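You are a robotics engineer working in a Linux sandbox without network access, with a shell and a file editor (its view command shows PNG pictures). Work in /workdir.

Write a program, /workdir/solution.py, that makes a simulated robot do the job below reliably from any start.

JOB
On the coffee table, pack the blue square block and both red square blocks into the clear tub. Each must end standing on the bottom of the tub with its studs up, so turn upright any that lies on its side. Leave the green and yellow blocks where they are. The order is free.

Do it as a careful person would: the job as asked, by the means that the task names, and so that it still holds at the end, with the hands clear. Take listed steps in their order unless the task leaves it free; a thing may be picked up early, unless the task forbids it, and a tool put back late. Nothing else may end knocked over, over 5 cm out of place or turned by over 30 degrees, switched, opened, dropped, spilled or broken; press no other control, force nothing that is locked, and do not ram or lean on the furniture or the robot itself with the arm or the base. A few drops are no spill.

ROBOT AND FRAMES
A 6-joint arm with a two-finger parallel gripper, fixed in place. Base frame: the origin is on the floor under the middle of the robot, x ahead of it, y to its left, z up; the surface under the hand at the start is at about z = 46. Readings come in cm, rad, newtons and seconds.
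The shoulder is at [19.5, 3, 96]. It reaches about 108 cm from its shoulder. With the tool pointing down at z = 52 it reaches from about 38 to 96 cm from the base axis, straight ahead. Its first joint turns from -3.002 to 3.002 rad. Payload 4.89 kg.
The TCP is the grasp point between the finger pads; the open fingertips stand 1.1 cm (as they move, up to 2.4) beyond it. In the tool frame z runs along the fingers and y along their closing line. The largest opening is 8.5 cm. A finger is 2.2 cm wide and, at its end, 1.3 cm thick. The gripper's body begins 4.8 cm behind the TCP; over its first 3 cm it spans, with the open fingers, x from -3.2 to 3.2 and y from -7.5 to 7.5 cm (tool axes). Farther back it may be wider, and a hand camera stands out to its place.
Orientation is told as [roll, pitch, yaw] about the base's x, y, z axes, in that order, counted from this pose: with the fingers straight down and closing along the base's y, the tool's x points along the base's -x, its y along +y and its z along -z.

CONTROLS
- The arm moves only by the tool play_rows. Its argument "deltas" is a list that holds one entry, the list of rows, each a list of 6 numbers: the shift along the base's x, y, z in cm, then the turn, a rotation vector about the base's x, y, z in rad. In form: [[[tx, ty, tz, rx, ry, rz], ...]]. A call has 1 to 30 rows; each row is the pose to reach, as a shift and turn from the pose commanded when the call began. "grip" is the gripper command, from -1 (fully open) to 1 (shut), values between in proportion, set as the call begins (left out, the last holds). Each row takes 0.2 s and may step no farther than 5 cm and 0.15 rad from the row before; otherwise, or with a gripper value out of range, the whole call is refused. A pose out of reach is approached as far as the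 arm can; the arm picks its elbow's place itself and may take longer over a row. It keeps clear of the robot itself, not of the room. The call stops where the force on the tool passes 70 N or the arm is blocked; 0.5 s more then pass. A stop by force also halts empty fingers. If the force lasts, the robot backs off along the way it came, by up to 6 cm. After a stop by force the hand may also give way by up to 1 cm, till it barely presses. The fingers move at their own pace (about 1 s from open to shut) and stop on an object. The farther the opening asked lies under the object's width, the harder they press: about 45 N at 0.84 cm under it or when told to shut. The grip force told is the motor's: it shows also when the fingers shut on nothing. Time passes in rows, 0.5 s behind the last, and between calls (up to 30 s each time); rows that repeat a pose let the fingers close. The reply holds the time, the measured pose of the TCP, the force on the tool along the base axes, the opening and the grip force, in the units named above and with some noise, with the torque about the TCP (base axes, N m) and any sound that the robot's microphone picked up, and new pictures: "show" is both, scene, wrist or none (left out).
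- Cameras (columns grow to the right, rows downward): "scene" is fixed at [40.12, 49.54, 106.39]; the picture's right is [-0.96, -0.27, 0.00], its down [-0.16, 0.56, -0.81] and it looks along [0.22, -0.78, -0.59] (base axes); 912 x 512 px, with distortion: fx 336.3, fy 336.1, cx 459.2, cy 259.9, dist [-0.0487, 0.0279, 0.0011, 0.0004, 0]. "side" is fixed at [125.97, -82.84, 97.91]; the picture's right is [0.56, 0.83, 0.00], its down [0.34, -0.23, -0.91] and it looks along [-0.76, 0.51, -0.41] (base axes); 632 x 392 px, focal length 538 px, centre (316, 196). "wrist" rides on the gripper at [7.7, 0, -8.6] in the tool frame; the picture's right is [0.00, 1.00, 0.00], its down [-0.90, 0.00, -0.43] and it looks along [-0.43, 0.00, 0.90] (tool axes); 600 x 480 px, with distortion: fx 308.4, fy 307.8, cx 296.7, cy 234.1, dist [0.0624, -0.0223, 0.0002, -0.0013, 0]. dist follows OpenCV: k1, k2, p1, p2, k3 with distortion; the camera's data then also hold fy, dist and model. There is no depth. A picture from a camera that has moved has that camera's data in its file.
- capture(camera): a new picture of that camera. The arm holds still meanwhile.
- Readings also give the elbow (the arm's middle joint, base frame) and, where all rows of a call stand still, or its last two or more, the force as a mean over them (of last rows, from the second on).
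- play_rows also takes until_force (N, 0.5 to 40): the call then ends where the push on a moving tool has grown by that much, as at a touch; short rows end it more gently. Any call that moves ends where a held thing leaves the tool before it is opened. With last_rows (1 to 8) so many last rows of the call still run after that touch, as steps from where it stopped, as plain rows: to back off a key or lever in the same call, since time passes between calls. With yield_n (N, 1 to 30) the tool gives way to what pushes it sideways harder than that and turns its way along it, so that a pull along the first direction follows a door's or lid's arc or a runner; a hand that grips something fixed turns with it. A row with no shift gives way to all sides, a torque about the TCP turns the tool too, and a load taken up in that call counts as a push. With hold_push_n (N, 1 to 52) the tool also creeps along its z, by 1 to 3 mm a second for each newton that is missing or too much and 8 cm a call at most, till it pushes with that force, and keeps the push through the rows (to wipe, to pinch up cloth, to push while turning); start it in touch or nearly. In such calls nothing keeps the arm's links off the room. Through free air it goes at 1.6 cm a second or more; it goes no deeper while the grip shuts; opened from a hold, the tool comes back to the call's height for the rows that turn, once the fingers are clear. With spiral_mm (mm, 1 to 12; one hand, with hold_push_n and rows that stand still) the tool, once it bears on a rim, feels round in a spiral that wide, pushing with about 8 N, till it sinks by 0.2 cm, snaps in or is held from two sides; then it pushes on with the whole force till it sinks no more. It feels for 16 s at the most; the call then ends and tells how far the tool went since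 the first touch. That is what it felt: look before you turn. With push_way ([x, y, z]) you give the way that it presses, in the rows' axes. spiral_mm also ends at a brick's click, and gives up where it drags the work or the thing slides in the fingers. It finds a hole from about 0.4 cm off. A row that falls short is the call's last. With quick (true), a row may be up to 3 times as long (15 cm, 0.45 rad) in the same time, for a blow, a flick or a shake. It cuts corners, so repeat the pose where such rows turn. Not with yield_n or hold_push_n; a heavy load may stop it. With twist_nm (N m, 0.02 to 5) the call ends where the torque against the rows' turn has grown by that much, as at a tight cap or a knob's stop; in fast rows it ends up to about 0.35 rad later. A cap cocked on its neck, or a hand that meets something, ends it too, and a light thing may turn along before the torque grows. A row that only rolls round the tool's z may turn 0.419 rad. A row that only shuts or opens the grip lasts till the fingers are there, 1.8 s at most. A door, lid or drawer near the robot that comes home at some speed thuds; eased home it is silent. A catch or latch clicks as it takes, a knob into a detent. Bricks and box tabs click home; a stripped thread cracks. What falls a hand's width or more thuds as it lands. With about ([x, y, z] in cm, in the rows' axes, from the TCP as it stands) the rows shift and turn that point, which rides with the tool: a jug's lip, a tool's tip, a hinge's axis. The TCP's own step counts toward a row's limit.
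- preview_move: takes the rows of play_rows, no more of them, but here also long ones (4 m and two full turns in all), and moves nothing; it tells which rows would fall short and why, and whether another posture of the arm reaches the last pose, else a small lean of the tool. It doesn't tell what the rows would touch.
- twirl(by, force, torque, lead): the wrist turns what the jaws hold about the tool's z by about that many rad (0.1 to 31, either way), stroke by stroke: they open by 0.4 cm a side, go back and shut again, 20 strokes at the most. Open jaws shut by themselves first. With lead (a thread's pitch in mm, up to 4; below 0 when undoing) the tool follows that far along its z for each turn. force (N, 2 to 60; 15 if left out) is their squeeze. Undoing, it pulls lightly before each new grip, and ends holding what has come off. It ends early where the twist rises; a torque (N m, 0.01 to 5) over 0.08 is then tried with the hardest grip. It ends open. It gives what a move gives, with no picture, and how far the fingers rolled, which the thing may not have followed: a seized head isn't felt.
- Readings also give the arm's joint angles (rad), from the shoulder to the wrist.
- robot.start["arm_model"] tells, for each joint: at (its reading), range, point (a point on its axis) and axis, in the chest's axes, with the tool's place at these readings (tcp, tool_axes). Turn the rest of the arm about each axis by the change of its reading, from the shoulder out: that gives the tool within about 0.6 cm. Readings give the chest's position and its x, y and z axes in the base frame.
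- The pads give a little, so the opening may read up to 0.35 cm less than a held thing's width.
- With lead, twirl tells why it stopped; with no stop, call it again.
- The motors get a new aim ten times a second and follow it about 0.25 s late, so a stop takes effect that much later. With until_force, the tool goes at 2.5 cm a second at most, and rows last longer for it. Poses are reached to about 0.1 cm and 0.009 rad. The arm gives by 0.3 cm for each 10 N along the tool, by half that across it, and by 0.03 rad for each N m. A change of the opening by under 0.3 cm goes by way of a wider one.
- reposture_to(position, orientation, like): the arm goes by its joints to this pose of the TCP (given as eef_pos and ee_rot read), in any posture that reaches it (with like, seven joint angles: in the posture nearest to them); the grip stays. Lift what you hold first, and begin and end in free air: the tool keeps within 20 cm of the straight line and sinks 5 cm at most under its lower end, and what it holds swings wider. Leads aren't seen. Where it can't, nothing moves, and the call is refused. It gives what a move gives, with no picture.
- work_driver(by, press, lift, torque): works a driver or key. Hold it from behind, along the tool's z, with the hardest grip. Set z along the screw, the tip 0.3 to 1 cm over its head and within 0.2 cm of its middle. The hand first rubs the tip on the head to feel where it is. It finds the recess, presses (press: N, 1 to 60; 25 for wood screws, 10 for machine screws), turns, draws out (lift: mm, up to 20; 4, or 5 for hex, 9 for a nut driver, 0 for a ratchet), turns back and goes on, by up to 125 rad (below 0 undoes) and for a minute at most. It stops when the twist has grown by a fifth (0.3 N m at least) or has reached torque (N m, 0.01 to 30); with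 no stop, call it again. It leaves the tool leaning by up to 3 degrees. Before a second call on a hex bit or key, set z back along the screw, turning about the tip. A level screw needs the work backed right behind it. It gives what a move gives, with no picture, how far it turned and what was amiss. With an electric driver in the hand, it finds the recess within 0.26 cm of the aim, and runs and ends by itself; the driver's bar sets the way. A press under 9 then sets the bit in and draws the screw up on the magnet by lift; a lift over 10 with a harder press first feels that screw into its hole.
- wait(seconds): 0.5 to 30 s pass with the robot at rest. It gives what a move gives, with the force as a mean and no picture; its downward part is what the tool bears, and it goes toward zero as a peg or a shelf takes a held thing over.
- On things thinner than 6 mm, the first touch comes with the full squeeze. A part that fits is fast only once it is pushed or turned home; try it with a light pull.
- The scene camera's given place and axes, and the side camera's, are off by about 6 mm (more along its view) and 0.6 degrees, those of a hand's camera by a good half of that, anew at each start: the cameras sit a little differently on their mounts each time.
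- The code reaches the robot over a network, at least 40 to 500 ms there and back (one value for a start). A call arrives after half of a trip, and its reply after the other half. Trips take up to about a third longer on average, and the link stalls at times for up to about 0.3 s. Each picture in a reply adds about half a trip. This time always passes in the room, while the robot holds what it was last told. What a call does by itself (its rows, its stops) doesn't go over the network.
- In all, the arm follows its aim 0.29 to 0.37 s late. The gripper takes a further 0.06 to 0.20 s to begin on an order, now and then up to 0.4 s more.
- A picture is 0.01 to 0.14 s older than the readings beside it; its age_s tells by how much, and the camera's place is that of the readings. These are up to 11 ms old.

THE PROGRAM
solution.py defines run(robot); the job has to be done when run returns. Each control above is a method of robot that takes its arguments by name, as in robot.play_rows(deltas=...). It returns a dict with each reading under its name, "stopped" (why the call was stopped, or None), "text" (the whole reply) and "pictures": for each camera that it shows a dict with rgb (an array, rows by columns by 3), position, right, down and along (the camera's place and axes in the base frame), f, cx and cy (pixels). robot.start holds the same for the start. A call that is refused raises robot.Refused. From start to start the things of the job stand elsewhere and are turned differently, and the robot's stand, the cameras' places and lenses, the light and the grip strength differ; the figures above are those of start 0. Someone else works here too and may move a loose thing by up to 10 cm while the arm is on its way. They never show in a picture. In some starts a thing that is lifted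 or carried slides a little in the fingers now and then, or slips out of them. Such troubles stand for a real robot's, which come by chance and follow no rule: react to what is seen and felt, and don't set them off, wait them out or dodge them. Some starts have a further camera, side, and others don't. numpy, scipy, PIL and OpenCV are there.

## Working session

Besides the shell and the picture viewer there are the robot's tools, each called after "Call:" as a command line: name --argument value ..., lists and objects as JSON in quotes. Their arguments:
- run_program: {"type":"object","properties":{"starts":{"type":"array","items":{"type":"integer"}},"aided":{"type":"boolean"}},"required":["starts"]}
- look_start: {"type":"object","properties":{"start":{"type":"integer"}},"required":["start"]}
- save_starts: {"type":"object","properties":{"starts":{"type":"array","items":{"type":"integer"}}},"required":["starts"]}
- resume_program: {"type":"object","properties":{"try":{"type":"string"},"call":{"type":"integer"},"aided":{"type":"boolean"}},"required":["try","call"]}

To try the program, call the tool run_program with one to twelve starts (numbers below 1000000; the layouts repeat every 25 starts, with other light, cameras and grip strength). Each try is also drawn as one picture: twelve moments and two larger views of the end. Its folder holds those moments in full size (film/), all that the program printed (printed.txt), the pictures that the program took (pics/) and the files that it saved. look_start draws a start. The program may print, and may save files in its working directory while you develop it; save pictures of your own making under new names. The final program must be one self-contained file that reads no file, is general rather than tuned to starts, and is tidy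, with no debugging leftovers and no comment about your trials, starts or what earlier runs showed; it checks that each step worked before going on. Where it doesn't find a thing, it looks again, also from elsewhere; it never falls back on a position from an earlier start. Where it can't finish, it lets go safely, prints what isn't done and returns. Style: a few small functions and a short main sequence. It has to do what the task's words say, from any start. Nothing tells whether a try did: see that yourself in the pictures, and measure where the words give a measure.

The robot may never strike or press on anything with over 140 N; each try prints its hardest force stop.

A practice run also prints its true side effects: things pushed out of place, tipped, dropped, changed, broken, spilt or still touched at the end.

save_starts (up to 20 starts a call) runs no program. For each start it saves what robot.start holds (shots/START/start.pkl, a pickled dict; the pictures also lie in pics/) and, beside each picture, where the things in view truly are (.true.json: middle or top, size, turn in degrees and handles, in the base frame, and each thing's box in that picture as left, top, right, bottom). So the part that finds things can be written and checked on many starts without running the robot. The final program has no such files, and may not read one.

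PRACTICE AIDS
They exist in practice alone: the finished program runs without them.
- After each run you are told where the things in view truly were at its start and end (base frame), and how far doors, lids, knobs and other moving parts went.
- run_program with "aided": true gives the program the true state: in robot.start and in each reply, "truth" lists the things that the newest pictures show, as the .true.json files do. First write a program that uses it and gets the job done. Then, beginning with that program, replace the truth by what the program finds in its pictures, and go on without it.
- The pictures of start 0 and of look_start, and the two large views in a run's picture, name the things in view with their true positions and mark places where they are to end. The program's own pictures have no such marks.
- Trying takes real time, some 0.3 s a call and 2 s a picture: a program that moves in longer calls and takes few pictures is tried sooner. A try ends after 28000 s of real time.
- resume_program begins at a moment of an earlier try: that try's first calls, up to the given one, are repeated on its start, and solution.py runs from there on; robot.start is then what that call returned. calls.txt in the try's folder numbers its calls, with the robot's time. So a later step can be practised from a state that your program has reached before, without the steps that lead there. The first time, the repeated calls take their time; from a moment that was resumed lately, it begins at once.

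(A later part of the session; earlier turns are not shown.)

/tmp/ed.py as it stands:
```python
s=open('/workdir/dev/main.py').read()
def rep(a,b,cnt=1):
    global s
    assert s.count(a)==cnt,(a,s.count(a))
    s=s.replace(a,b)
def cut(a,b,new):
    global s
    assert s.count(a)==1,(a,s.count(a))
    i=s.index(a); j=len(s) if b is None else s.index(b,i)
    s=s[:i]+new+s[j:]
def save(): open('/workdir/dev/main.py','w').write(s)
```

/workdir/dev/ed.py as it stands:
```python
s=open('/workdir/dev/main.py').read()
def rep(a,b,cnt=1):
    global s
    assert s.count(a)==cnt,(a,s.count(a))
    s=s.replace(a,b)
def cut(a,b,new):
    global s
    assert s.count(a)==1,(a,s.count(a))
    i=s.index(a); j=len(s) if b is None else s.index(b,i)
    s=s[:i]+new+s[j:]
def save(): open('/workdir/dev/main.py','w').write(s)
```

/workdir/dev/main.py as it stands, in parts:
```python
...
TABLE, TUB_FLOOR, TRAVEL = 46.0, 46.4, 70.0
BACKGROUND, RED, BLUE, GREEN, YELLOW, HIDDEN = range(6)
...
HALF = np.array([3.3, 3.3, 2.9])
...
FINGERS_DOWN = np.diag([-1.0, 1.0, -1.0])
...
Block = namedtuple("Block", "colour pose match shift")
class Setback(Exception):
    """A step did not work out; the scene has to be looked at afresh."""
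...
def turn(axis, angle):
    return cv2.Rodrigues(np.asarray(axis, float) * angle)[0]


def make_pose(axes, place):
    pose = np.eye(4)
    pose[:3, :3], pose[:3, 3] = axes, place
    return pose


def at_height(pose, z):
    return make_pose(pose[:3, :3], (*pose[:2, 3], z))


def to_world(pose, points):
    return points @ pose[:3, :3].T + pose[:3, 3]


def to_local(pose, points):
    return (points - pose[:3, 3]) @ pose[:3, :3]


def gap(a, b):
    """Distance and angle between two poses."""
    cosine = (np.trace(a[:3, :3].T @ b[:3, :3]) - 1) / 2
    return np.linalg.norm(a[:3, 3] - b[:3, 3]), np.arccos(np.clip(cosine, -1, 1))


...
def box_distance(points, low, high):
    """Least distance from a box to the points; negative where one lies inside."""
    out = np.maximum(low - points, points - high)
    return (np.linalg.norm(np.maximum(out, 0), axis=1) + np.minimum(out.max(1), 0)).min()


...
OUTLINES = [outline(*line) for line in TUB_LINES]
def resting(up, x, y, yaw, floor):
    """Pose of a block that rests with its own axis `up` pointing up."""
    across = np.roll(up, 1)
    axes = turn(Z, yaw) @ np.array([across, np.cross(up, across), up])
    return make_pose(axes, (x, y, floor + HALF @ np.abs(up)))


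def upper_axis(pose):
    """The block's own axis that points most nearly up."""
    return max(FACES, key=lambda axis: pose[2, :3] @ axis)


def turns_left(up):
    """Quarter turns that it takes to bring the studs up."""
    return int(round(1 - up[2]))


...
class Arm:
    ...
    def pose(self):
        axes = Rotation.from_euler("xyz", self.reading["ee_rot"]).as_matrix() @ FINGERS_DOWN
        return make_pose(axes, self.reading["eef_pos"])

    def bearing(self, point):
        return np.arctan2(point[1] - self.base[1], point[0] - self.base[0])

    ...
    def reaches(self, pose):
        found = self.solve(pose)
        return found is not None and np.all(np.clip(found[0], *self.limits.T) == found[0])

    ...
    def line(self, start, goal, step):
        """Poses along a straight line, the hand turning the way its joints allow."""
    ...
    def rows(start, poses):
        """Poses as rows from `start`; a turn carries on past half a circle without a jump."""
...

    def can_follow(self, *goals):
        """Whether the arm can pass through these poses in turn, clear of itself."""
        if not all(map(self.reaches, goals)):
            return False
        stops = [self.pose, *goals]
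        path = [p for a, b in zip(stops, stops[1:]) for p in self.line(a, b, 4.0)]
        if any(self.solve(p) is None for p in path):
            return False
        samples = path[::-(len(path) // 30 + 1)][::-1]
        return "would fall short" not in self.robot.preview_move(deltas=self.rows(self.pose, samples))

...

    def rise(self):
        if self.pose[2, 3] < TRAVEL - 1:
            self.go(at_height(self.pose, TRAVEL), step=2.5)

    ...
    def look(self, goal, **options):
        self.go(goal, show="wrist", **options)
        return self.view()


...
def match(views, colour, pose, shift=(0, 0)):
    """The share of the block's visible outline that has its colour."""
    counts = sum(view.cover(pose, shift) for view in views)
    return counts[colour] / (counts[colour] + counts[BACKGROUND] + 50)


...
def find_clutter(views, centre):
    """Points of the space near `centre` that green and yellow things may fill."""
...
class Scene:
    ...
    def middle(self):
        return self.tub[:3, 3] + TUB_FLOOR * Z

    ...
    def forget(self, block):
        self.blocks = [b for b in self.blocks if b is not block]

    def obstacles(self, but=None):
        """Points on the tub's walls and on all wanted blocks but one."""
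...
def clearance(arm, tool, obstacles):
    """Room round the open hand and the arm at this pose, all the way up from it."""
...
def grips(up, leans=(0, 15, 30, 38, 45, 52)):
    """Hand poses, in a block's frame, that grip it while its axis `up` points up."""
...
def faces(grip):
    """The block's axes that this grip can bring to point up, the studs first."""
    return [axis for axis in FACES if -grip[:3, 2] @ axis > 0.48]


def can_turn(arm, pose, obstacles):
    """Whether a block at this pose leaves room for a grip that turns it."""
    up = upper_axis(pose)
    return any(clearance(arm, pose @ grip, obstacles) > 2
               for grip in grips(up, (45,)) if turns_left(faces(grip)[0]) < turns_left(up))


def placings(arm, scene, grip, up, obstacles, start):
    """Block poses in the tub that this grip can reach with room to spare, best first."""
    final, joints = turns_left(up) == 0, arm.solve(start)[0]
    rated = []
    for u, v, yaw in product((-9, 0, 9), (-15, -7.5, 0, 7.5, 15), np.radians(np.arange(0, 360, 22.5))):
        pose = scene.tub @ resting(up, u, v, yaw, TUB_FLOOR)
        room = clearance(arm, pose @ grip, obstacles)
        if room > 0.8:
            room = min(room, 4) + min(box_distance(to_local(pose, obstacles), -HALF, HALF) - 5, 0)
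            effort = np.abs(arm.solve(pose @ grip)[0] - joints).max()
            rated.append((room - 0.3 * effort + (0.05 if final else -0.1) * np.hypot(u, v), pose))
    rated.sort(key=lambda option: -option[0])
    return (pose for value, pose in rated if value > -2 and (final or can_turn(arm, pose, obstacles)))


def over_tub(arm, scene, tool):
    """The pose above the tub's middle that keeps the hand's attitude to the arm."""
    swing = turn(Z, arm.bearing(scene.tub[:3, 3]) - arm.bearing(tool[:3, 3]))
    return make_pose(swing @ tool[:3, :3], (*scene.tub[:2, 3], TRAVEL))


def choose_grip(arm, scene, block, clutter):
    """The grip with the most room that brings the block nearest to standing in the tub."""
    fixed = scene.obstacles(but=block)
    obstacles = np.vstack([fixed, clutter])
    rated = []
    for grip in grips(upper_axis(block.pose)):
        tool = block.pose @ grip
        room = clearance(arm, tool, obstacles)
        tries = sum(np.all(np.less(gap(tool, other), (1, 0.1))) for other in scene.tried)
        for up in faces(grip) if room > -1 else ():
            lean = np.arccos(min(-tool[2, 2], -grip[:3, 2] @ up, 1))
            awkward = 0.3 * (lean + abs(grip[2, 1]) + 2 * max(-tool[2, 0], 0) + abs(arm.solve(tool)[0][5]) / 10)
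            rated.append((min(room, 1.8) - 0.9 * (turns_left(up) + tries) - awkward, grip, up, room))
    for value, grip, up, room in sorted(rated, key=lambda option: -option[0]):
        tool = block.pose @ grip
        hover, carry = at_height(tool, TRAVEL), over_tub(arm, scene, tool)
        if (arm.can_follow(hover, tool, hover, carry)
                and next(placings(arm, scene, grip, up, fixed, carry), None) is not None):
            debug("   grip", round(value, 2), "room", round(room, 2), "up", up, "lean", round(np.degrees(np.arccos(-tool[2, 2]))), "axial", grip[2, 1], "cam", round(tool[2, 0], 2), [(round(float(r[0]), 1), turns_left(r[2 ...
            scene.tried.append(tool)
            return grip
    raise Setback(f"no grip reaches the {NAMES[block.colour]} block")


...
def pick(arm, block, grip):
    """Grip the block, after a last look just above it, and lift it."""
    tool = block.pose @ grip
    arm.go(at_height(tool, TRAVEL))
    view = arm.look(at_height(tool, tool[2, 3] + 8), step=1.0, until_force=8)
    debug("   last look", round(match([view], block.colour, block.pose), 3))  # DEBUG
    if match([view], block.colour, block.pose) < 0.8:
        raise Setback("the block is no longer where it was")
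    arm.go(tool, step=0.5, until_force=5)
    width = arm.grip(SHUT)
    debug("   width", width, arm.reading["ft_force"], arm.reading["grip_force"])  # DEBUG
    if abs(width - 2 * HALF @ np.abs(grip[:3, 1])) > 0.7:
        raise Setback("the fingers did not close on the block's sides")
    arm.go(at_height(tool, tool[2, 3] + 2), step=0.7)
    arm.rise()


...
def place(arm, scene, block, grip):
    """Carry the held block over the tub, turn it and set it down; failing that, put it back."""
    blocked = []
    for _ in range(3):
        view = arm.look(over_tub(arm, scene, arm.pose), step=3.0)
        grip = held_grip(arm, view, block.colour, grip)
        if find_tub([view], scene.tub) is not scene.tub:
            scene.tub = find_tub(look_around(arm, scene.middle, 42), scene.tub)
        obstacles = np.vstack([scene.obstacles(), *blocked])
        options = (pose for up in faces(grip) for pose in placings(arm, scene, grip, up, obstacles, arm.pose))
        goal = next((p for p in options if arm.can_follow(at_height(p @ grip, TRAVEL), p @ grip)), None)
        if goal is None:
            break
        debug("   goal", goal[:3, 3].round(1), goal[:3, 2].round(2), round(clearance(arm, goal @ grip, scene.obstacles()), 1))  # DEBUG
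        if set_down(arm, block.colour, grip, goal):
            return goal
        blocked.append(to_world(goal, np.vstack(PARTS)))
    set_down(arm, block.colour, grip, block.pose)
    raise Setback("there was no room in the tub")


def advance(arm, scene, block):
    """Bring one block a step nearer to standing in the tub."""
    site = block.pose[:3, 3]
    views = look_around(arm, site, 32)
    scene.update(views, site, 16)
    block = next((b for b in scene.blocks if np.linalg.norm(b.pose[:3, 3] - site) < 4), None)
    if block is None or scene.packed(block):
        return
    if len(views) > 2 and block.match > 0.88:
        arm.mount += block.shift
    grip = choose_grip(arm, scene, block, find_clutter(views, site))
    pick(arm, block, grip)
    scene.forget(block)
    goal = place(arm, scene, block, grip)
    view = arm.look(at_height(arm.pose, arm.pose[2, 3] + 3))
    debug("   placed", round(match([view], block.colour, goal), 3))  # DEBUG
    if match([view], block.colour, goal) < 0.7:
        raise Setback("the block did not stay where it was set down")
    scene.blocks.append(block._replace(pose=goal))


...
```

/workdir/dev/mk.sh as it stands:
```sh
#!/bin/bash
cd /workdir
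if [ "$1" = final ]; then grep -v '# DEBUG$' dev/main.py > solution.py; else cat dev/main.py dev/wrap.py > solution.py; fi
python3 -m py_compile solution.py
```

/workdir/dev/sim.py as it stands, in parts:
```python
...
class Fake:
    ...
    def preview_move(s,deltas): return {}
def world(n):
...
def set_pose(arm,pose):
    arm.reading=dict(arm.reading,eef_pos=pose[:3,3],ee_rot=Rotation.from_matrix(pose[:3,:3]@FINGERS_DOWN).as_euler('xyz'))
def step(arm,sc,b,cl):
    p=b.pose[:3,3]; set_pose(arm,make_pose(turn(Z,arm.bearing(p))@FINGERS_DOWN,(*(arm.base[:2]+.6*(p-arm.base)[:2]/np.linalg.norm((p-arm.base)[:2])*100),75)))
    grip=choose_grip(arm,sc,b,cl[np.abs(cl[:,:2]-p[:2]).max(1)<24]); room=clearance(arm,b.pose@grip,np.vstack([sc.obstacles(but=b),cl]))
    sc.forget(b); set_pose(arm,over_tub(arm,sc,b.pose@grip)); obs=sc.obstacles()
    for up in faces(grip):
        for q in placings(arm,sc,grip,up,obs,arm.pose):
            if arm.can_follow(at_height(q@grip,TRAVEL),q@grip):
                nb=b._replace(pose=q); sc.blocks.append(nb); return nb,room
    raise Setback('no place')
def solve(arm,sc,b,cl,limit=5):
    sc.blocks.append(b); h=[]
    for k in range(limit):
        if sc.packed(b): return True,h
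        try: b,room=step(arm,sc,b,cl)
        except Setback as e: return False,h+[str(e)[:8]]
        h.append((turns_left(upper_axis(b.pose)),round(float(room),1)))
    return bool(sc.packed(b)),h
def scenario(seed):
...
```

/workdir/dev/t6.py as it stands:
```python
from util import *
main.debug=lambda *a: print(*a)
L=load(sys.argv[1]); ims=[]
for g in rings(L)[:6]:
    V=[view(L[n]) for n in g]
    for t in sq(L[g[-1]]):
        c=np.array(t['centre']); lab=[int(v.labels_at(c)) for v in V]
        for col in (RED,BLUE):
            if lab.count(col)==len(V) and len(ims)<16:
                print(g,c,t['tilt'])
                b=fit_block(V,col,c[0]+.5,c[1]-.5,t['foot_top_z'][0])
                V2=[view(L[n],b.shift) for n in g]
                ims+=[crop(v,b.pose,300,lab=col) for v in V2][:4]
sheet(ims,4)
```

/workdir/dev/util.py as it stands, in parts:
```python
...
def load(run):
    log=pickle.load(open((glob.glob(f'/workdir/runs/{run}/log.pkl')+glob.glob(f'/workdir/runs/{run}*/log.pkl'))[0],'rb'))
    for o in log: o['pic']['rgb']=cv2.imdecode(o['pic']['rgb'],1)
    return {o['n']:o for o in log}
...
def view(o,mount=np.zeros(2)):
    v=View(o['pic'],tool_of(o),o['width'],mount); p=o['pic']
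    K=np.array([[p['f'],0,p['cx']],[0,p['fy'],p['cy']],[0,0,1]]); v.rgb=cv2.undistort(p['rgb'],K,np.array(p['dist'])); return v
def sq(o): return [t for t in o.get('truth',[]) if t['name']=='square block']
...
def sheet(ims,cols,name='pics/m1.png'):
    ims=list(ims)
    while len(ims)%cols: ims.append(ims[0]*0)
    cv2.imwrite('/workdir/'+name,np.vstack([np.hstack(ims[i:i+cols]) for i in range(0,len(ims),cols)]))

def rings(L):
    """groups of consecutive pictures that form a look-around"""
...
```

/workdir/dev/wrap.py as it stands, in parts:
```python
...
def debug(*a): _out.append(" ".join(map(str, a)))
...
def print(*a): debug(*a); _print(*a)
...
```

```bash
cd /workdir/dev && python3 - <<'EOF'
exec(open('ed.py').read())
cut("""    rated.sort(key=lambda option: -option[0])
    return (pose for value""","def over_tub","""    poses = [pose for value, pose in sorted(rated, key=lambda option: -option[0]) if value > -2]
    return poses if final else sorted(poses, key=lambda pose: not can_turn(arm, pose, obstacles))


""")
rep("""        if (arm.can_follow(hover, tool, hover, carry)
                and next(placings(arm, scene, grip, up, fixed, carry), None) is not None):""",
"""        if arm.can_follow(hover, tool, hover, carry) and placings(arm, scene, grip, up, fixed, carry):""")
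save()
EOF
export OMP_NUM_THREADS=1; time python3 sim.py 0 130
```

```text
table 0 10 / 10 steps 1.0 tight 2 time 2
table 1 34 / 34 steps 1.8 tight 0 time 5
table 2 12 / 15 steps 2.5 tight 0 time 8
tub 1 39 / 39 steps 1.5 tight 1 time 6
tub 2 32 / 32 steps 2.2 tight 1 time 10
13 13 table 2 2 [94.0, -33.0] False ['no grip '] 0
15 1 table 2 2 [92.0, -44.0] False ['no grip '] 0
119 0 table 2 2 [94.0, -39.0] False ['no grip '] 0
real	6m37.269s
user	13m3.096s
sys	0m0.468s
```

```bash
cd /workdir && for s in 54 28 112; do echo == $s; grep -v "   tub\|   held\|placed\|touch\|width\|fit error\|as much\|last look\|   goal" runs/009_start$s/debug.txt | python3 -c "
import sys,re
for l in sys.stdin:
    l=l.strip()
    if 'true slide' in l:
        v=[float(x) for x in re.findall(r'-?\d+\.?\d*',l)][1:]
        if not(max(map(abs,v[:3]))>1.2 or abs(v[3]-v[4])>10): continue
    if l.startswith('fit'):
        m=re.search(r'\] ([\d.]+) \[.*?\] margin (-?[\d.]+)',l)
        if float(m[1])>.93 and float(m[2])>2: continue
    if l.startswith('Looking again: a move'): continue
    l=re.sub(r'\[\(.*','',l).replace('; the commanded pose is now the measured one','')
    print(l[:140])
"; done; grep "margin [01]\." runs/005_start1[24]/debug.txt runs/009_start{33,57}/debug.txt | cut -c6-150
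```

```text
== 54
fit red [74.86  1.5  48.9 ] [0. 0. 1.] 0.945 [-0.43  0.34] margin 1.3 free 0.9 [ 0.44  0.   -0.01]
grip 1.79 room 2.36 up [0. 0. 1.] lean 0 axial 0.0 cam 0.0 
Looking again: the block is no longer where it was
grip 1.76 room 4.97 up [0. 0. 1.] lean 0 axial 0.0 cam 0.0 
[35] stopped: stopped in row 13: the held thing left the tool 0.01 [53.87, -30.82, 69.69] [-0.8, -0.4, 0.0]
[35] ['heard: thud']
fit blue [ 81.59 -12.74  49.3 ] [ 0.47 -0.88  0.  ] 0.948 [0.1  0.27] margin 1.9 free 1.6 [ 0.58  0.05 -0.04]
fit red [ 58.58 -19.84  48.9 ] [0. 0. 1.] 0.845 [0.03 0.36] margin 0.4 free 1.6 [ 0.47 -0.01 -0.02]
fit red [ 58.24 -19.93  48.9 ] [0. 0. 1.] 0.845 [-0.04 -0.1 ] margin 2.4 free 0.3 [-0.05  0.02 -0.02]
grip 1.26 room 1.48 up [0. 0. 1.] lean 30 axial 0.0 cam 0.5 
[59] true slide [-1.11 -0.02  1.86] tilt 7 expected 0
[65] true slide [-0.43  0.24  1.04] tilt 21 expected 90
grip 0.58 room 3.45 up [1. 0. 0.] lean 0 axial -1.0 cam 0.0 
grip 1.52 room 2.33 up [0. 0. 1.] lean 45 axial 0.0 cam 0.71 
grip 0.19 room 1.62 up [1. 0. 0.] lean 15 axial -1.0 cam -0.26 
[132] stopped: stopped in row 10: the held thing left the tool 0.0 [93.17, -31.75, 69.84] [0.1, 0.1, 0.2]
[132] ['heard: thud']
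fit red [ 87.55 -39.59  48.9 ] [ 0.  0. -1.] 0.929 [-0.03  0.04] margin 2.1 free 0.2 [-0.11 -0.   -0.01]
grip -0.16 room 4.56 up [-0. -0. -1.] lean 15 axial 0.0 cam 0.26 
[157] true slide [0.37 0.01 1.5 ] tilt 172 expected 180
grip 0.62 room 2.94 up [1. 0. 0.] lean 45 axial 0.0 cam 0.71 
grip 1.53 room 2.13 up [0. 0. 1.] lean 45 axial 0.0 cam 0.71 
fit blue [ 29.87 -41.84  49.3 ] [0. 0. 1.] 0.991 [-0.1  -0.05] margin 1.9 free 0.5 [0.12 0.01 0.02]
All three blocks stand in the tub, studs up.
== 28
grip 1.79 room 5.1 up [0. 0. 1.] lean 0 axial 0.0 cam 0.0 
[21] stopped: stopped in row 10: the held thing left the tool 0.0 [47.82, -22.14, 69.9] [-1.4, -1.3, 0.1]
[21] ['heard: thud']
grip 1.72 room 3.46 up [0. 0. 1.] lean 0 axial 0.0 cam 0.0 
grip 0.8 room 1.09 up [0. 0. 1.] lean 52 axial 0.0 cam 0.79 
[64] true slide [-1.62 -0.02  2.03] tilt 115 expected 90
grip 1.56 room 4.93 up [0. 0. 1.] lean 45 axial 0.0 cam 0.71 
grip 1.49 room 4.46 up [0. 0. 1.] lean 38 axial 0.0 cam 0.62 
[104] true slide [-1.33  0.11  3.44] tilt 142 expected 90
grip 1.56 room 2.22 up [0. 0. 1.] lean 45 axial 0.0 cam 0.71 
All three blocks stand in the tub, studs up.
== 112
grip 1.79 room 5.1 up [0. 0. 1.] lean 0 axial 0.0 cam 0.0 
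[19] stopped: stopped in row 9: the held thing left the tool 0.01 [58.01, 2.23, 67.12] [-0.8, 0.3, 1.6]
grip 1.77 room 4.14 up [0. 0. 1.] lean 0 axial 0.0 cam 0.0 
grip 0.84 room 1.13 up [0. 0. 1.] lean 52 axial 0.0 cam 0.79 
grip 1.49 room 4.56 up [0. 0. 1.] lean 38 axial 0.0 cam 0.62 
[77] true slide [-1.99  0.05  3.65] tilt 129 expected 90
grip 1.53 room 3.88 up [0. 0. 1.] lean 45 axial 0.0 cam 0.71 
All three blocks stand in the tub, studs up.
005_start12/debug.txt:   fit blue [ 74.56 -12.85  49.3 ] [ 0.47 -0.88  0.  ] 0.952 [0.11 0.38] margin 1.6 free 4.1 [ 0.92 -0.01  0.01]
005_start12/debug.txt:   fit red [57.8  2.5 48.9] [ 0.  0. -1.] 0.949 [0.25 0.09] margin 0.0 free 0.8 [-0.4   0.   -0.01]
005_start12/debug.txt:   fit red [57.89  2.24 48.9 ] [0. 0. 1.] 0.99 [-0.01  0.06] margin 1.9 free 0.1 [ 0.18 -0.    0.01]
005_start12/debug.txt:   fit blue [ 44.2  -35.98  49.3 ] [0. 0. 1.] 0.991 [-0.   -0.18] margin 1.7 free 0.3 [ 0.1   0.03 -0.02]
005_start14/debug.txt:   fit blue [78.11 -9.96 49.3 ] [ 0.48 -0.88  0.  ] 0.927 [0.16 0.33] margin 1.0 free 2.7 [ 0.7   0.   -0.05]
005_start14/debug.txt:   fit red [67.04  6.78 48.9 ] [ 0.  0. -1.] 0.932 [-0.07 -0.01] margin 1.0 free 1.1 [-0.5  0.   0. ]
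009_start33/debug.txt:   fit blue [ 85.91 -31.73  49.3 ] [-0.88 -0.48  0.  ] 0.961 [0.4 0.2] margin 0.9 free 1.1 [-0.43 -0.04  0.  ]
009_start57/debug.txt:   fit blue [ 73.83 -13.15  49.3 ] [ 0.44 -0.9   0.  ] 0.909 [-0.16 -0.58] margin 1.2 free 4.0 [-0.99  0.01 -0.03]
```

```bash
cd /workdir/dev && python3 t6.py 009_start57 | cut -c1-130; python3 - <<'EOF'
from sim import *
for seed in (13,15,119):
    n,where,arm,sc,F,cl,b=scenario(seed); p=b.pose[:3,3]
    print(seed,p.round(),np.linalg.norm((p-arm.base)[:2]).round(1),'yaw rel',round((np.degrees(np.arctan2(b.pose[1,0],b.pose[0,0])-arm.bearing(p))+45)%90-45))
    for g in grips(upper_axis(b.pose),(0,15,30,38,45,52,60)):
        t=b.pose@g
        if arm.reaches(t): print('   ',round(np.degrees(np.arccos(-t[2,2]))),round(t[2,0],1),arm.reaches(at_height(t,70)),round(clearance(arm,t,np.vstack([sc.obstacles(),cl])),1),[turns_left(f) for f in faces(g)],[len(placings(arm,sc,g,f,sc.obstacles(),over_tub(arm,sc,t))) for f in faces(g)])
EOF
```

```text
[10, 11, 12, 13] [61.1  9.1 48.9] 0
   fit red [61.12  9.08 48.9 ] [0. 0. 1.] 0.941 [-0.2  -0.16] margin 2.6 free 0.0 [-0.05  0.03  0.02]
[33, 34, 35, 36] [ 74.1 -13.   49.3] 90
   fit blue [ 74.13 -13.11  49.3 ] [ 0.46 -0.89  0.  ] 0.952 [-0.18 -0.11] margin 4.4 free 0.2 [-0.13 -0.02 -0.03]
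[52, 53, 54, 55] [ 86.4 -32.   49.3] 90
   fit red [ 86.39 -32.05  49.3 ] [-0.35 -0.94  0.  ] 0.93 [-0.17 -0.1 ] margin 3.3 free 0.3 [-0.17 -0.    0.03]
[72, 73, 74, 75] [ 33.3 -37.   49.3] 0
   fit blue [ 33.58 -37.24  49.3 ] [0. 0. 1.] 0.965 [-0.18 -0.15] margin 3.1 free 0.1 [-0.    0.   -0.01]
13 [101. -26.  49.] 98.9 yaw rel 16
15 [ 92. -44.  49.] 97.1 yaw rel -28
119 [ 98. -36.  49.] 98.4 yaw rel 27
```

View /workdir/pics/m1.png

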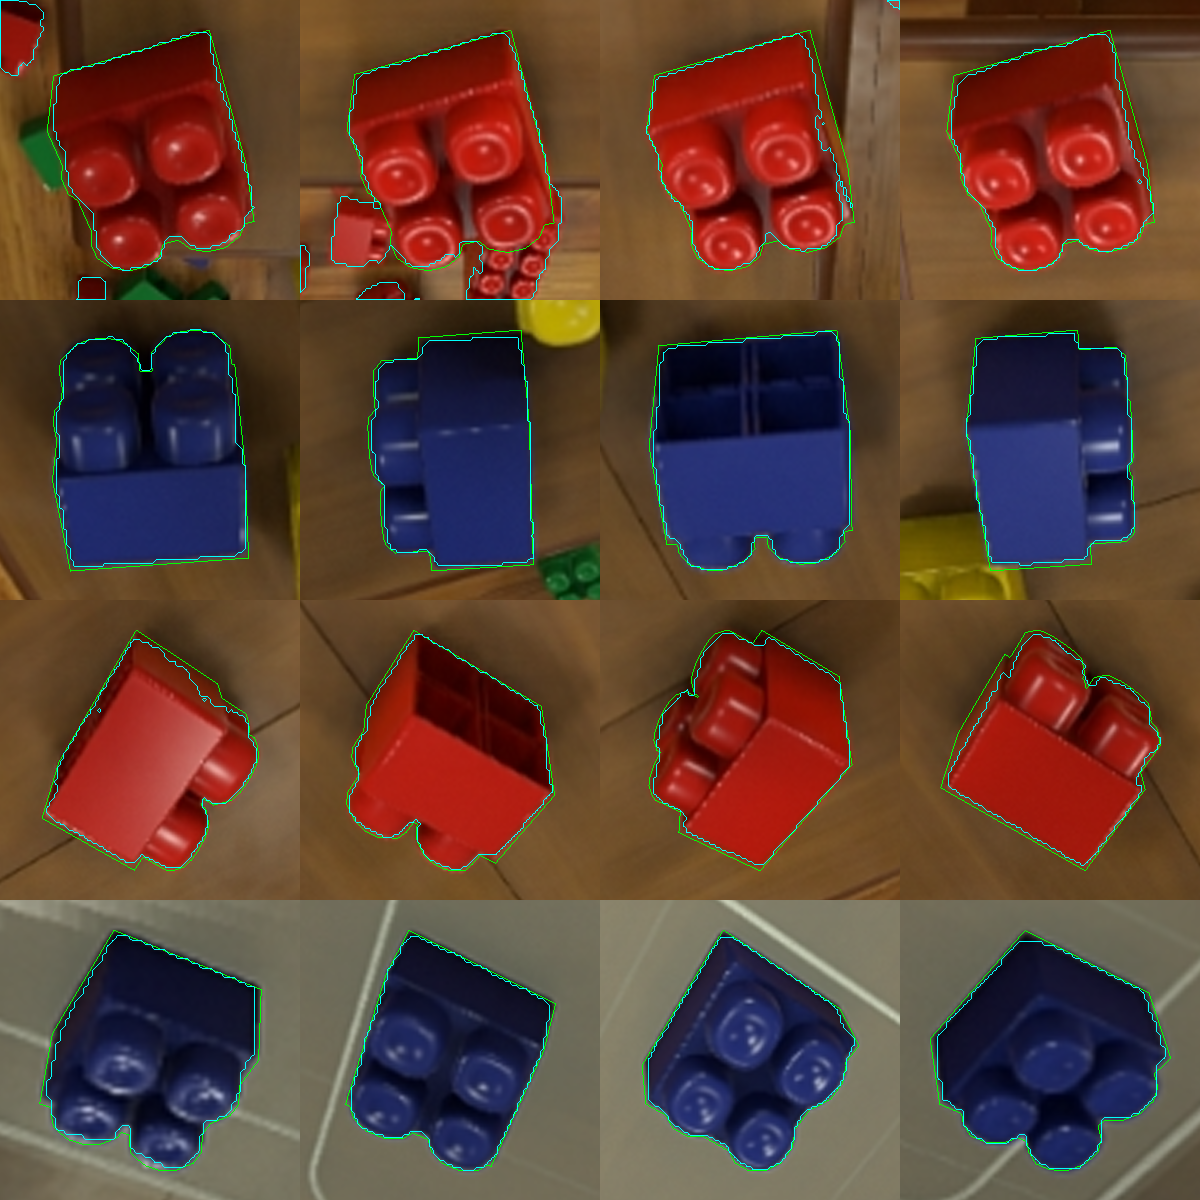

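```bash
cd /workdir/dev && cat > t11.py <<'EOF'
from util import *
import os
main.debug=lambda *a: None
def one(r):
    L=load(r); out=[]; ns=sorted(L); seen={}
    C={}
    for n in ns[:8]:
        for t in L[n].get('truth',[]):
            if 'stud block' in t['name'] or (t['name']=='square block' and round(t['yaw']) in (-149,121,-141,129) and t['tilt']==0): C[tuple(np.round(t['centre']))]=t
    for g in rings(L)[:8]:
        V=[view(L[n]) for n in g]; v=V[0]
        site=v.place+v.axes[2]*0; 
        nx=[n for n in ns if n>g[-1]]
        if not nx or L[nx[0]]['eef_pos'][2]>62: continue
        site=np.array(L[nx[0]]['eef_pos']); cl=find_clutter(V,site)
        for t in C.values():
            c=np.array(t['centre']); d=np.linalg.norm((c-site)[:2])
            if d>20: continue
            top=np.array([*c[:2],t['foot_top_z'][1]-1]); 
            near=cl[np.linalg.norm(cl[:,:2]-c[:2],axis=1)<1.5] if len(cl) else cl
            out.append((r,g[0],t['name'][:3],round(t['foot_top_z'][1]),round(d),round(float(near[:,2].max()-t['foot_top_z'][1]),1) if len(near) else -99))
    return out
if __name__=='__main__':
    from multiprocessing import Pool
    R=sum(Pool(2).map(one,[d for d in sorted(os.listdir('/workdir/runs')) if d[:3] in sys.argv[1:]],1),[])
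    print(len(R),'ok',sum(x[5]>-1.5 for x in R))
    for x in R:
        if x[5]<=-1.5: print(*x)
EOF
export OMP_NUM_THREADS=1; time python3 t11.py 004 005 009 | head -50
python3 - <<'EOF'
from util import *
import os,re
for r in sorted(os.listdir('/workdir/runs')):
    f=f'/workdir/runs/{r}/debug.txt'
    if not os.path.exists(f): f=f'/workdir/runs/{r}/printed.txt'
    T=open(f).read()
    for m in re.finditer(r'no longer where',T):
        k=int(re.findall(r'\[(\d+)\] fit error',T[:m.start()])[-1]); L=load(r); ns=[n for n in sorted(L) if n>k]
        a=[t['centre']+[t['yaw'],t['tilt']] for t in sq(L[k])]; b=[t['centre']+[t['yaw'],t['tilt']] for t in sq(L[ns[2]])]
        print(r,k,[x for x in a if x not in b][:2],'->',[x for x in b if x not in a][:2])
EOF
```

```text
218 ok 213
004_start1 75 one 49 17 -99
004_start4 101 one 49 20 -99
009_start112 86 one 49 17 -99
009_start28 113 one 49 17 -99
009_start63 82 one 49 18 -99
003_start0 11 [[67.9, 8.5, 48.9, 1.0, 0]] -> [[69.9, 2.3, 48.9, 1.0, 0]]
003_start0 70 [] -> []
004_start11 52 [[86.4, -32.0, 49.3, 159.0, 90]] -> [[85.8, -39.4, 49.3, 156.0, 90]]
004_start4 34 [[81.2, -13.0, 49.3, -152.0, 90]] -> [[80.9, -22.4, 49.3, -155.0, 90]]
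005_start14 36 [[89.9, -28.4, 49.3, 159.0, 90]] -> [[81.7, -33.2, 49.3, 160.0, 90]]
005_start3 53 [[42.3, -47.3, 49.7, 177.0, 90]] -> [[50.6, -46.3, 49.7, -174.0, 90], [63.8, -12.0, 48.9, -149.0, 0]]
005_start6 13 [[58.5, 6.4, 48.9, -10.0, 0]] -> [[53.8, 0.6, 48.9, -3.0, 0]]
009_start54 13 [[74.9, 1.2, 48.9, 93.0, 0]] -> [[67.0, -1.0, 48.9, 94.0, 0]]
009_start63 53 [[93.4, -24.9, 49.3, 159.0, 90]] -> [[97.3, -18.8, 49.3, 168.0, 90]]
real	0m48.003s
user	1m27.021s
sys	0m6.145s
```

```bash
cd /workdir/dev && cat > t12.py <<'EOF'
from sim import *
def one(a):
    n,which,ang=a
    arm,sc,F,cl=world(n)
    P={'red':make_pose(turn(Z,np.radians(159))@turn(X,-np.pi/2),(86.4,-32,49.3)),'blue':make_pose(turn(Z,np.radians(-152))@turn(X,-np.pi/2),(74.1,-13,49.3)),'up':resting(Z,*(((66.2,-5.2) if n==8 else (58,3))),.3,TABLE)}
    pose=F@P[which]; pose[:3,3]+=9.5*turn(Z,arm.bearing(pose[:3,3])+np.radians(ang))@X
    if which=='up' and n==8: pose[:2,3]=(93.8,-11.4)+9.5*(turn(Z,np.radians(ang))@X)[:2]
    if box_distance(to_local(pose,np.vstack([sc.obstacles(),cl])),-HALF,HALF)<0.3: return 'x'
    b=Block(RED,pose,1,0); sc.blocks.append(b)
    try: nb,room=step(arm,sc,b,cl)
    except Setback: return f'FAIL{np.linalg.norm((pose[:3,3]-arm.base)[:2]):.0f}'
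    return f'{room:.1f}'
if __name__=='__main__':
    from multiprocessing import Pool
    p=Pool(2); A=range(-180,180,30); print(list(A))
    for n,w in [(13,'red'),(4,'red'),(0,'red'),(1,'red'),(8,'red'),(8,'blue'),(8,'up'),(13,'blue'),(1,'blue')]:
        print(n,w,*p.map(one,[(n,w,a) for a in A]))
    arm=world(0)[0]; print(arm.base,arm.upper,arm.fore,arm.link,arm.hand,arm.offset,arm.limits.round(2).tolist())
EOF
export OMP_NUM_THREADS=1; time python3 t12.py
```

```text
[-180, -150, -120, -90, -60, -30, 0, 30, 60, 90, 120, 150]
13 red x 0.9 1.8 4.3 1.5 FAIL99 FAIL101 FAIL99 4.8 6.4 1.5 2.3
4 red x 0.5 3.7 5.6 1.6 FAIL102 FAIL103 FAIL102 5.9 6.4 3.3 2.9
0 red x 2.4 2.6 4.0 5.0 1.5 2.0 3.9 6.4 5.4 1.7 2.7
1 red x x 2.2 4.9 5.2 1.6 2.0 3.9 6.4 4.5 2.0 3.2
8 red 2.9 2.4 2.7 3.2 3.9 4.5 4.5 2.8 2.0 2.3 x 2.0
8 blue 0.4 2.3 2.8 4.5 4.5 4.5 4.5 3.0 x x x 1.6
8 up 2.2 x x x 1.4 1.4 FAIL98 1.2 4.4 2.7 2.3 2.6
13 blue x x x 0.8 2.5 5.1 6.4 6.4 5.4 2.4 3.6 x
1 blue x x x 0.6 2.1 2.7 5.4 5.0 4.5 3.2 4.6 x
[ 5.99  0.   95.97] 42.50602993115909 39.20622041817372 10.002684639635499 24.2 13.401173 [[-2.89, 2.89], [-1.58, 1.87], [0.23, 2.78], [-1.07, 4.68], [-2.89, 2.89], [-2.97, 2.97]]
real	1m44.031s
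user	3m9.912s
sys	0m0.324s
```

```bash
cd /workdir/dev && cp main.py main_v2.py && python3 - <<'EOF'
exec(open('ed.py').read())
cut("    def can_follow(self","    def rise(self)",'''    def path(self, goals, step):
        return [pose for a, b in zip([self.pose, *goals], goals) for pose in self.line(a, b, step)]

    def can_follow(self, *goals):
        """Whether the arm can pass through these poses in turn, clear of itself."""
        if not all(map(self.reaches, goals)):
            return False
        path = self.path(goals, 4.0)
        if any(self.solve(pose) is None for pose in path):
            return False
        samples = path[::-(len(path) // 30 + 1)][::-1]
        return "would fall short" not in self.robot.preview_move(deltas=self.rows(self.pose, samples))

    def move(self, *goals, step=4.0, show="none", **options):
        """Pass through these poses and come to rest; returns why the move was stopped, if it was."""
        start, path = self.pose, self.path(goals, step) + [goals[-1]] * 2
        while path:
            part, path = path[:22], path[22:]
            self.reading = self.robot.play_rows(deltas=self.rows(start, part),
                                                show="none" if path else show, **options)
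            if self.reading["stopped"]:
                return self.reading["stopped"]
            start = part[-1]
        return None

    def go(self, *goals, **options):
        """A move through free air, which nothing should stop."""
        stopped = self.move(*goals, **options)
        if stopped or gap(self.pose, goals[-1])[0] > 1.5:
            raise Setback(f"a move ended early ({stopped})")

''')
cut("def over_tub(","def choose_grip(",'''def above(arm, tool, point):
    """The pose at travelling height over a point that keeps the hand's attitude to the arm."""
    swing = turn(Z, arm.bearing(point) - arm.bearing(tool[:3, 3]))
    return make_pose(swing @ tool[:3, :3], (*point[:2], TRAVEL))


def route(arm, scene, grip, clutter):
    """Poses that carry the gripped block to the tub, passing wide of the things that must stay."""
    tool, obstacles = arm.pose, np.vstack([scene.obstacles(), clutter])
    start, lifted = tool[:3, 3], at_height(tool, tool[2, 3] + 4)

    def risk(gate):
        way = np.linspace(start, gate, 10)[:, None, :2]
        near = np.linalg.norm(way - clutter[::10, :2], axis=2).min(1, initial=99)
        length = np.linalg.norm(gate - start) + np.linalg.norm(gate - scene.middle)
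        return np.exp(-(near / 9) ** 2).mean() + 0.02 * length

    def free(pose):
        local = to_local(pose @ np.linalg.inv(grip), obstacles)
        return clearance(arm, pose, obstacles) > 2 and box_distance(local, -HALF, HALF) > 3.5

    gate = min([scene.middle, *to_world(scene.tub, OUTLINES[2])], key=risk)
    for share in np.linspace(0.6, 0, 7):
        poses = [lifted] + [above(arm, tool, p) for p in (start + share * (gate - start), gate, scene.middle)]
        if arm.can_follow(*poses) and all(map(free, arm.line(*poses[:2], 2.0))):
            debug("   route", round(share, 1), gate.round())  # DEBUG
            return poses
    debug("   route plain")  # DEBUG
    return [at_height(tool, TRAVEL), above(arm, tool, scene.middle)]


''')
rep("hover, carry = at_height(tool, TRAVEL), over_tub(arm, scene, tool)","hover, carry = at_height(tool, TRAVEL), above(arm, tool, scene.middle)")
rep("arm.look(over_tub(arm, scene, arm.pose), step=3.0)","arm.look(above(arm, arm.pose, scene.middle), step=3.0)")
rep('''    """Grip the block, after a last look just above it, and lift it."""''','''    """Grip the block, after a last look from just above it."""''')
rep("""    if match([view], block.colour, block.pose) < 0.8:""","""    if match([view], block.colour, block.pose) < 0.7:""")
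rep("""    arm.go(at_height(tool, tool[2, 3] + 2), step=0.7)
    arm.rise()
""","")
rep("""    grip = choose_grip(arm, scene, block, find_clutter(views, site))
    pick(arm, block, grip)
    scene.forget(block)
""","""    clutter = find_clutter(views, site)
    grip = choose_grip(arm, scene, block, clutter)
    pick(arm, block, grip)
    scene.forget(block)
    arm.go(*route(arm, scene, grip, clutter), step=3.5)
""")
rep('''"""Carry the held block over the tub, turn it and set it down; failing that, put it back."""''','''"""Turn the held block over the tub and set it down there; failing that, put it back."""''')
save()
EOF
sed -i 's/over_tub(arm,sc,b.pose@grip)/above(arm,b.pose@grip,sc.middle)/' sim.py
cat > t13.py <<'EOF'
from sim import *
S=8; ims=[]
for n in (1,13,9,8):
    arm,sc,F,cl=world(n); im=np.full((640,640,3),255,'u1')
    px=lambda p:(int(320-(p[1]-sc.middle[1]-(12 if n!=8 else -20))*S),int(420-(p[0]-sc.middle[0]-3)*S))
    for p in sc.obstacles(): cv2.circle(im,px(p),1,(150,150,150),-1)
    for p in cl: cv2.circle(im,px(p),2,(0,160,0),-1)
    B=[Block(RED,F@P,1,0) for P in (resting(Z,58,3,.3,TABLE),make_pose(turn(Z,np.radians(-152))@turn(X,-np.pi/2),(74.1,-13,49.3)),make_pose(turn(Z,np.radians(159))@turn(X,-np.pi/2),(86.4,-32,49.3)))]
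    sc.blocks=list(B)
    for b in B:
        p=b.pose[:3,3]; set_pose(arm,make_pose(turn(Z,arm.bearing(p))@FINGERS_DOWN,(p[0]-10,p[1],75)))
        grip=choose_grip(arm,sc,b,cl); set_pose(arm,b.pose@grip); sc.forget(b); t0=time.time()
        R=route(arm,sc,grip,cl); P=arm.path(R,3.5); print(n,[r[:3,3].round().tolist() for r in R],len(P),round(time.time()-t0,1))
        for q in P: cv2.circle(im,px(q[:3,3]),3,(255,0,0) if q[2,3]>69.9 else (0,0,255),-1)
    ims.append(im)
sheet(ims,2)
EOF
OMP_NUM_THREADS=1 python3 t13.py
```

```text
1 [[58.0, 3.0, 53.0], [46.0, -15.0, 70.0], [38.0, -27.0, 70.0], [43.0, -48.0, 70.0]] 21 0.1
1 [[74.0, -13.0, 70.0], [43.0, -48.0, 70.0]] 20 0.2
1 [[86.0, -32.0, 54.0], [72.0, -43.0, 70.0], [63.0, -51.0, 70.0], [43.0, -48.0, 70.0]] 19 0.1
13 [[65.0, 10.0, 53.0], [53.0, -8.0, 70.0], [45.0, -20.0, 70.0], [50.0, -41.0, 70.0]] 21 0.1
13 [[81.0, -6.0, 70.0], [50.0, -41.0, 70.0]] 20 0.1
13 [[93.0, -25.0, 55.0], [79.0, -36.0, 70.0], [70.0, -43.0, 70.0], [50.0, -41.0, 70.0]] 19 0.1
9 [[58.0, 3.0, 53.0], [47.0, -18.0, 70.0], [39.0, -32.0, 70.0], [45.0, -52.0, 70.0]] 22 0.1
9 [[74.0, -13.0, 70.0], [45.0, -52.0, 70.0]] 21 0.1
9 [[86.0, -32.0, 54.0], [74.0, -38.0, 70.0], [45.0, -52.0, 70.0], [45.0, -52.0, 70.0]] 19 0.2
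8 [[101.0, -16.0, 53.0], [79.0, -4.0, 70.0], [57.0, 8.0, 70.0], [57.0, 8.0, 70.0]] 20 0.2
8 [[86.0, -32.0, 70.0], [57.0, 8.0, 70.0]] 21 0.1
8 [[67.0, -44.0, 54.0], [60.0, -31.0, 70.0], [49.0, -11.0, 70.0], [57.0, 8.0, 70.0]] 22 0.2
```

View /workdir/pics/m1.png

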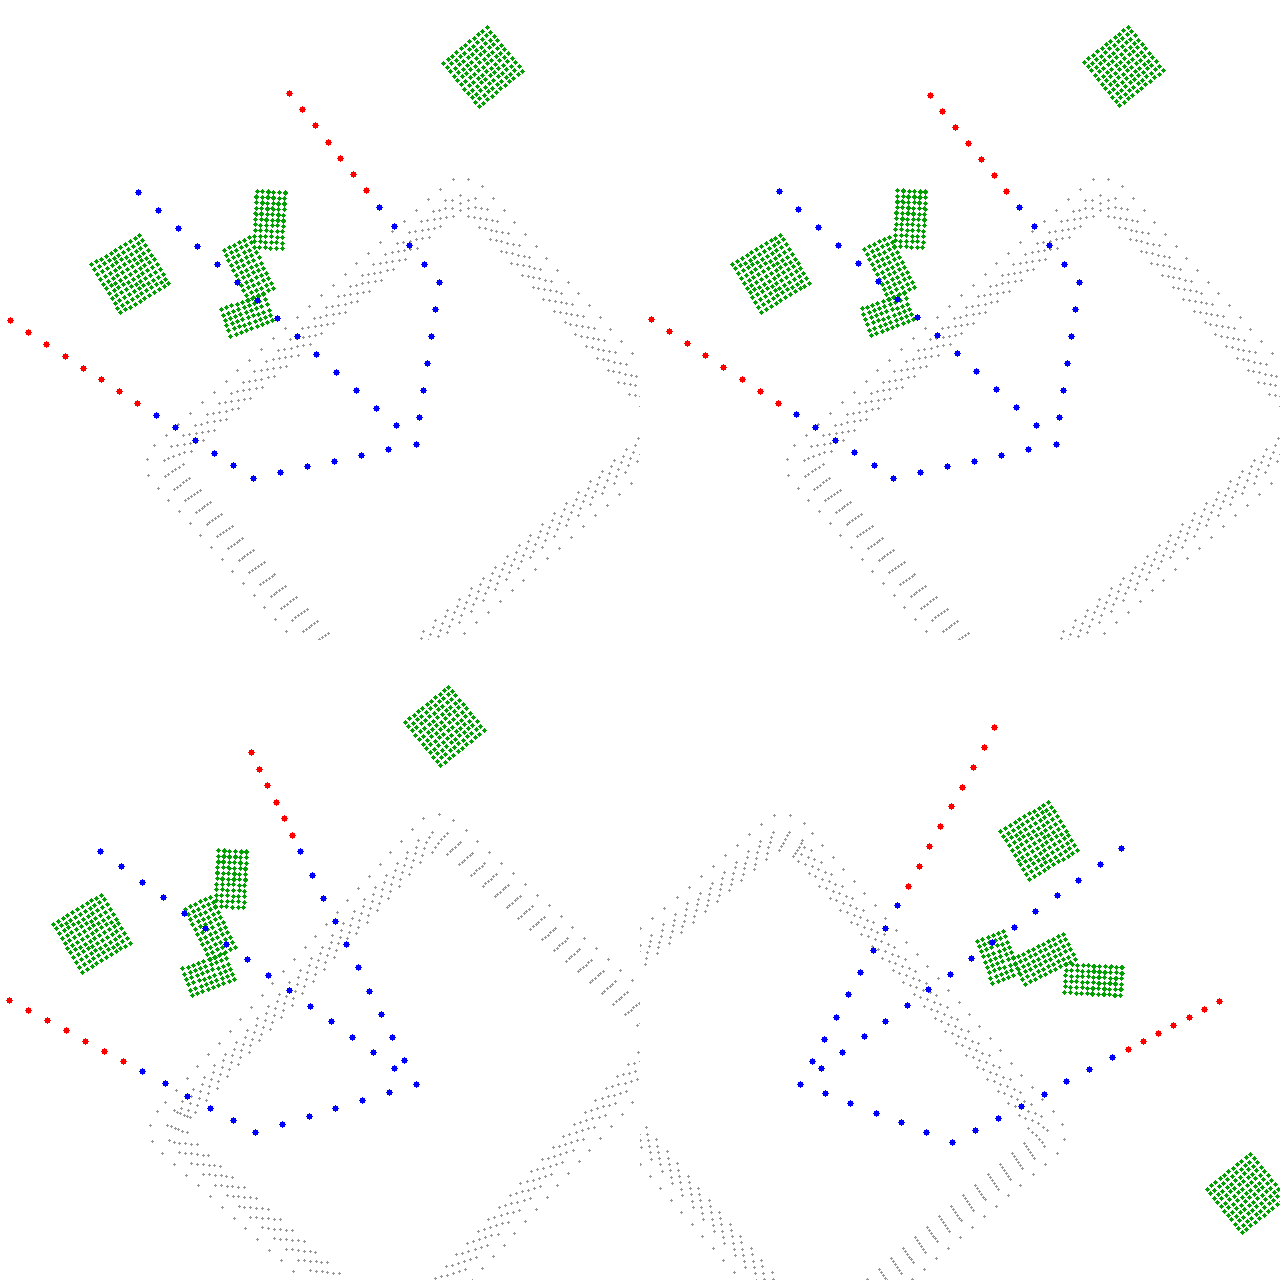

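```bash
cd /workdir/dev && python3 - <<'EOF'
exec(open('ed.py').read())
cut("def route(","def choose_grip(",'''def gateway(scene, start, clutter):
    """The point in the tub to head for, so that the way passes wide of what must stay."""
    def risk(gate):
        way = np.linspace(start, gate, 10)[:, None, :2]
        near = np.linalg.norm(way - clutter[::10, :2], axis=2).min(1, initial=99)
        length = np.linalg.norm(gate - start) + np.linalg.norm(gate - scene.middle)
        return np.exp(-(near / 9) ** 2).mean() + 0.025 * length
    return min([scene.middle, *to_world(scene.tub, OUTLINES[2] * (1, 0.75, 1))], key=risk)


def route(arm, scene, grip, clutter):
    """Poses that carry the gripped block over the tub, climbing no sooner than is needed."""
    tool, obstacles = arm.pose, np.vstack([scene.obstacles(), clutter])
    start, end = tool[:3, 3], above(arm, tool, scene.middle)
    gate = gateway(scene, start, clutter)

    def free(pose):
        local = to_local(pose @ np.linalg.inv(grip), obstacles)
        return clearance(arm, pose, obstacles) > 2 and box_distance(local, -HALF, HALF) > 3.5

    for lift, share in product((4, 8, 12), (0.6, 0.45, 0.3, 0.15)):
        climb = [at_height(tool, start[2] + lift), above(arm, tool, start + share * (gate - start))]
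        poses = [*climb, above(arm, tool, gate), end]
        if all(map(arm.reaches, poses)) and all(map(free, arm.line(*climb, 2.0))) and arm.can_follow(*poses):
            debug("   route", lift, share, gate.round())  # DEBUG
            return poses
    debug("   route plain")  # DEBUG
    return [at_height(tool, TRAVEL), end]


''')
save()
EOF
OMP_NUM_THREADS=1 python3 t13.py; ./mk.sh
```

```text
1 [[58.0, 3.0, 53.0], [49.0, -13.0, 70.0], [39.0, -33.0, 70.0], [43.0, -48.0, 70.0]] 22 0.2
1 [[74.0, -13.0, 58.0], [60.0, -29.0, 70.0], [43.0, -48.0, 70.0], [43.0, -48.0, 70.0]] 19 0.2
1 [[86.0, -32.0, 54.0], [73.0, -37.0, 70.0], [43.0, -48.0, 70.0], [43.0, -48.0, 70.0]] 19 0.1
13 [[65.0, 10.0, 53.0], [57.0, -6.0, 70.0], [46.0, -26.0, 70.0], [50.0, -41.0, 70.0]] 22 0.1
13 [[81.0, -6.0, 58.0], [67.0, -22.0, 70.0], [50.0, -41.0, 70.0], [50.0, -41.0, 70.0]] 19 0.1
13 [[93.0, -25.0, 55.0], [80.0, -30.0, 70.0], [50.0, -41.0, 70.0], [50.0, -41.0, 70.0]] 19 0.1
9 [[58.0, 3.0, 53.0], [47.0, -22.0, 70.0], [40.0, -38.0, 70.0], [45.0, -52.0, 70.0]] 23 0.1
9 [[74.0, -13.0, 58.0], [61.0, -31.0, 70.0], [45.0, -52.0, 70.0], [45.0, -52.0, 70.0]] 20 0.2
9 [[86.0, -32.0, 54.0], [74.0, -38.0, 70.0], [45.0, -52.0, 70.0], [45.0, -52.0, 70.0]] 19 0.2
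8 [[101.0, -16.0, 53.0], [81.0, -5.0, 70.0], [57.0, 8.0, 70.0], [57.0, 8.0, 70.0]] 20 0.1
8 [[86.0, -32.0, 58.0], [73.0, -14.0, 70.0], [57.0, 8.0, 70.0], [57.0, 8.0, 70.0]] 20 0.1
8 [[67.0, -44.0, 54.0], [62.0, -32.0, 70.0], [51.0, -5.0, 70.0], [57.0, 8.0, 70.0]] 22 0.1
```

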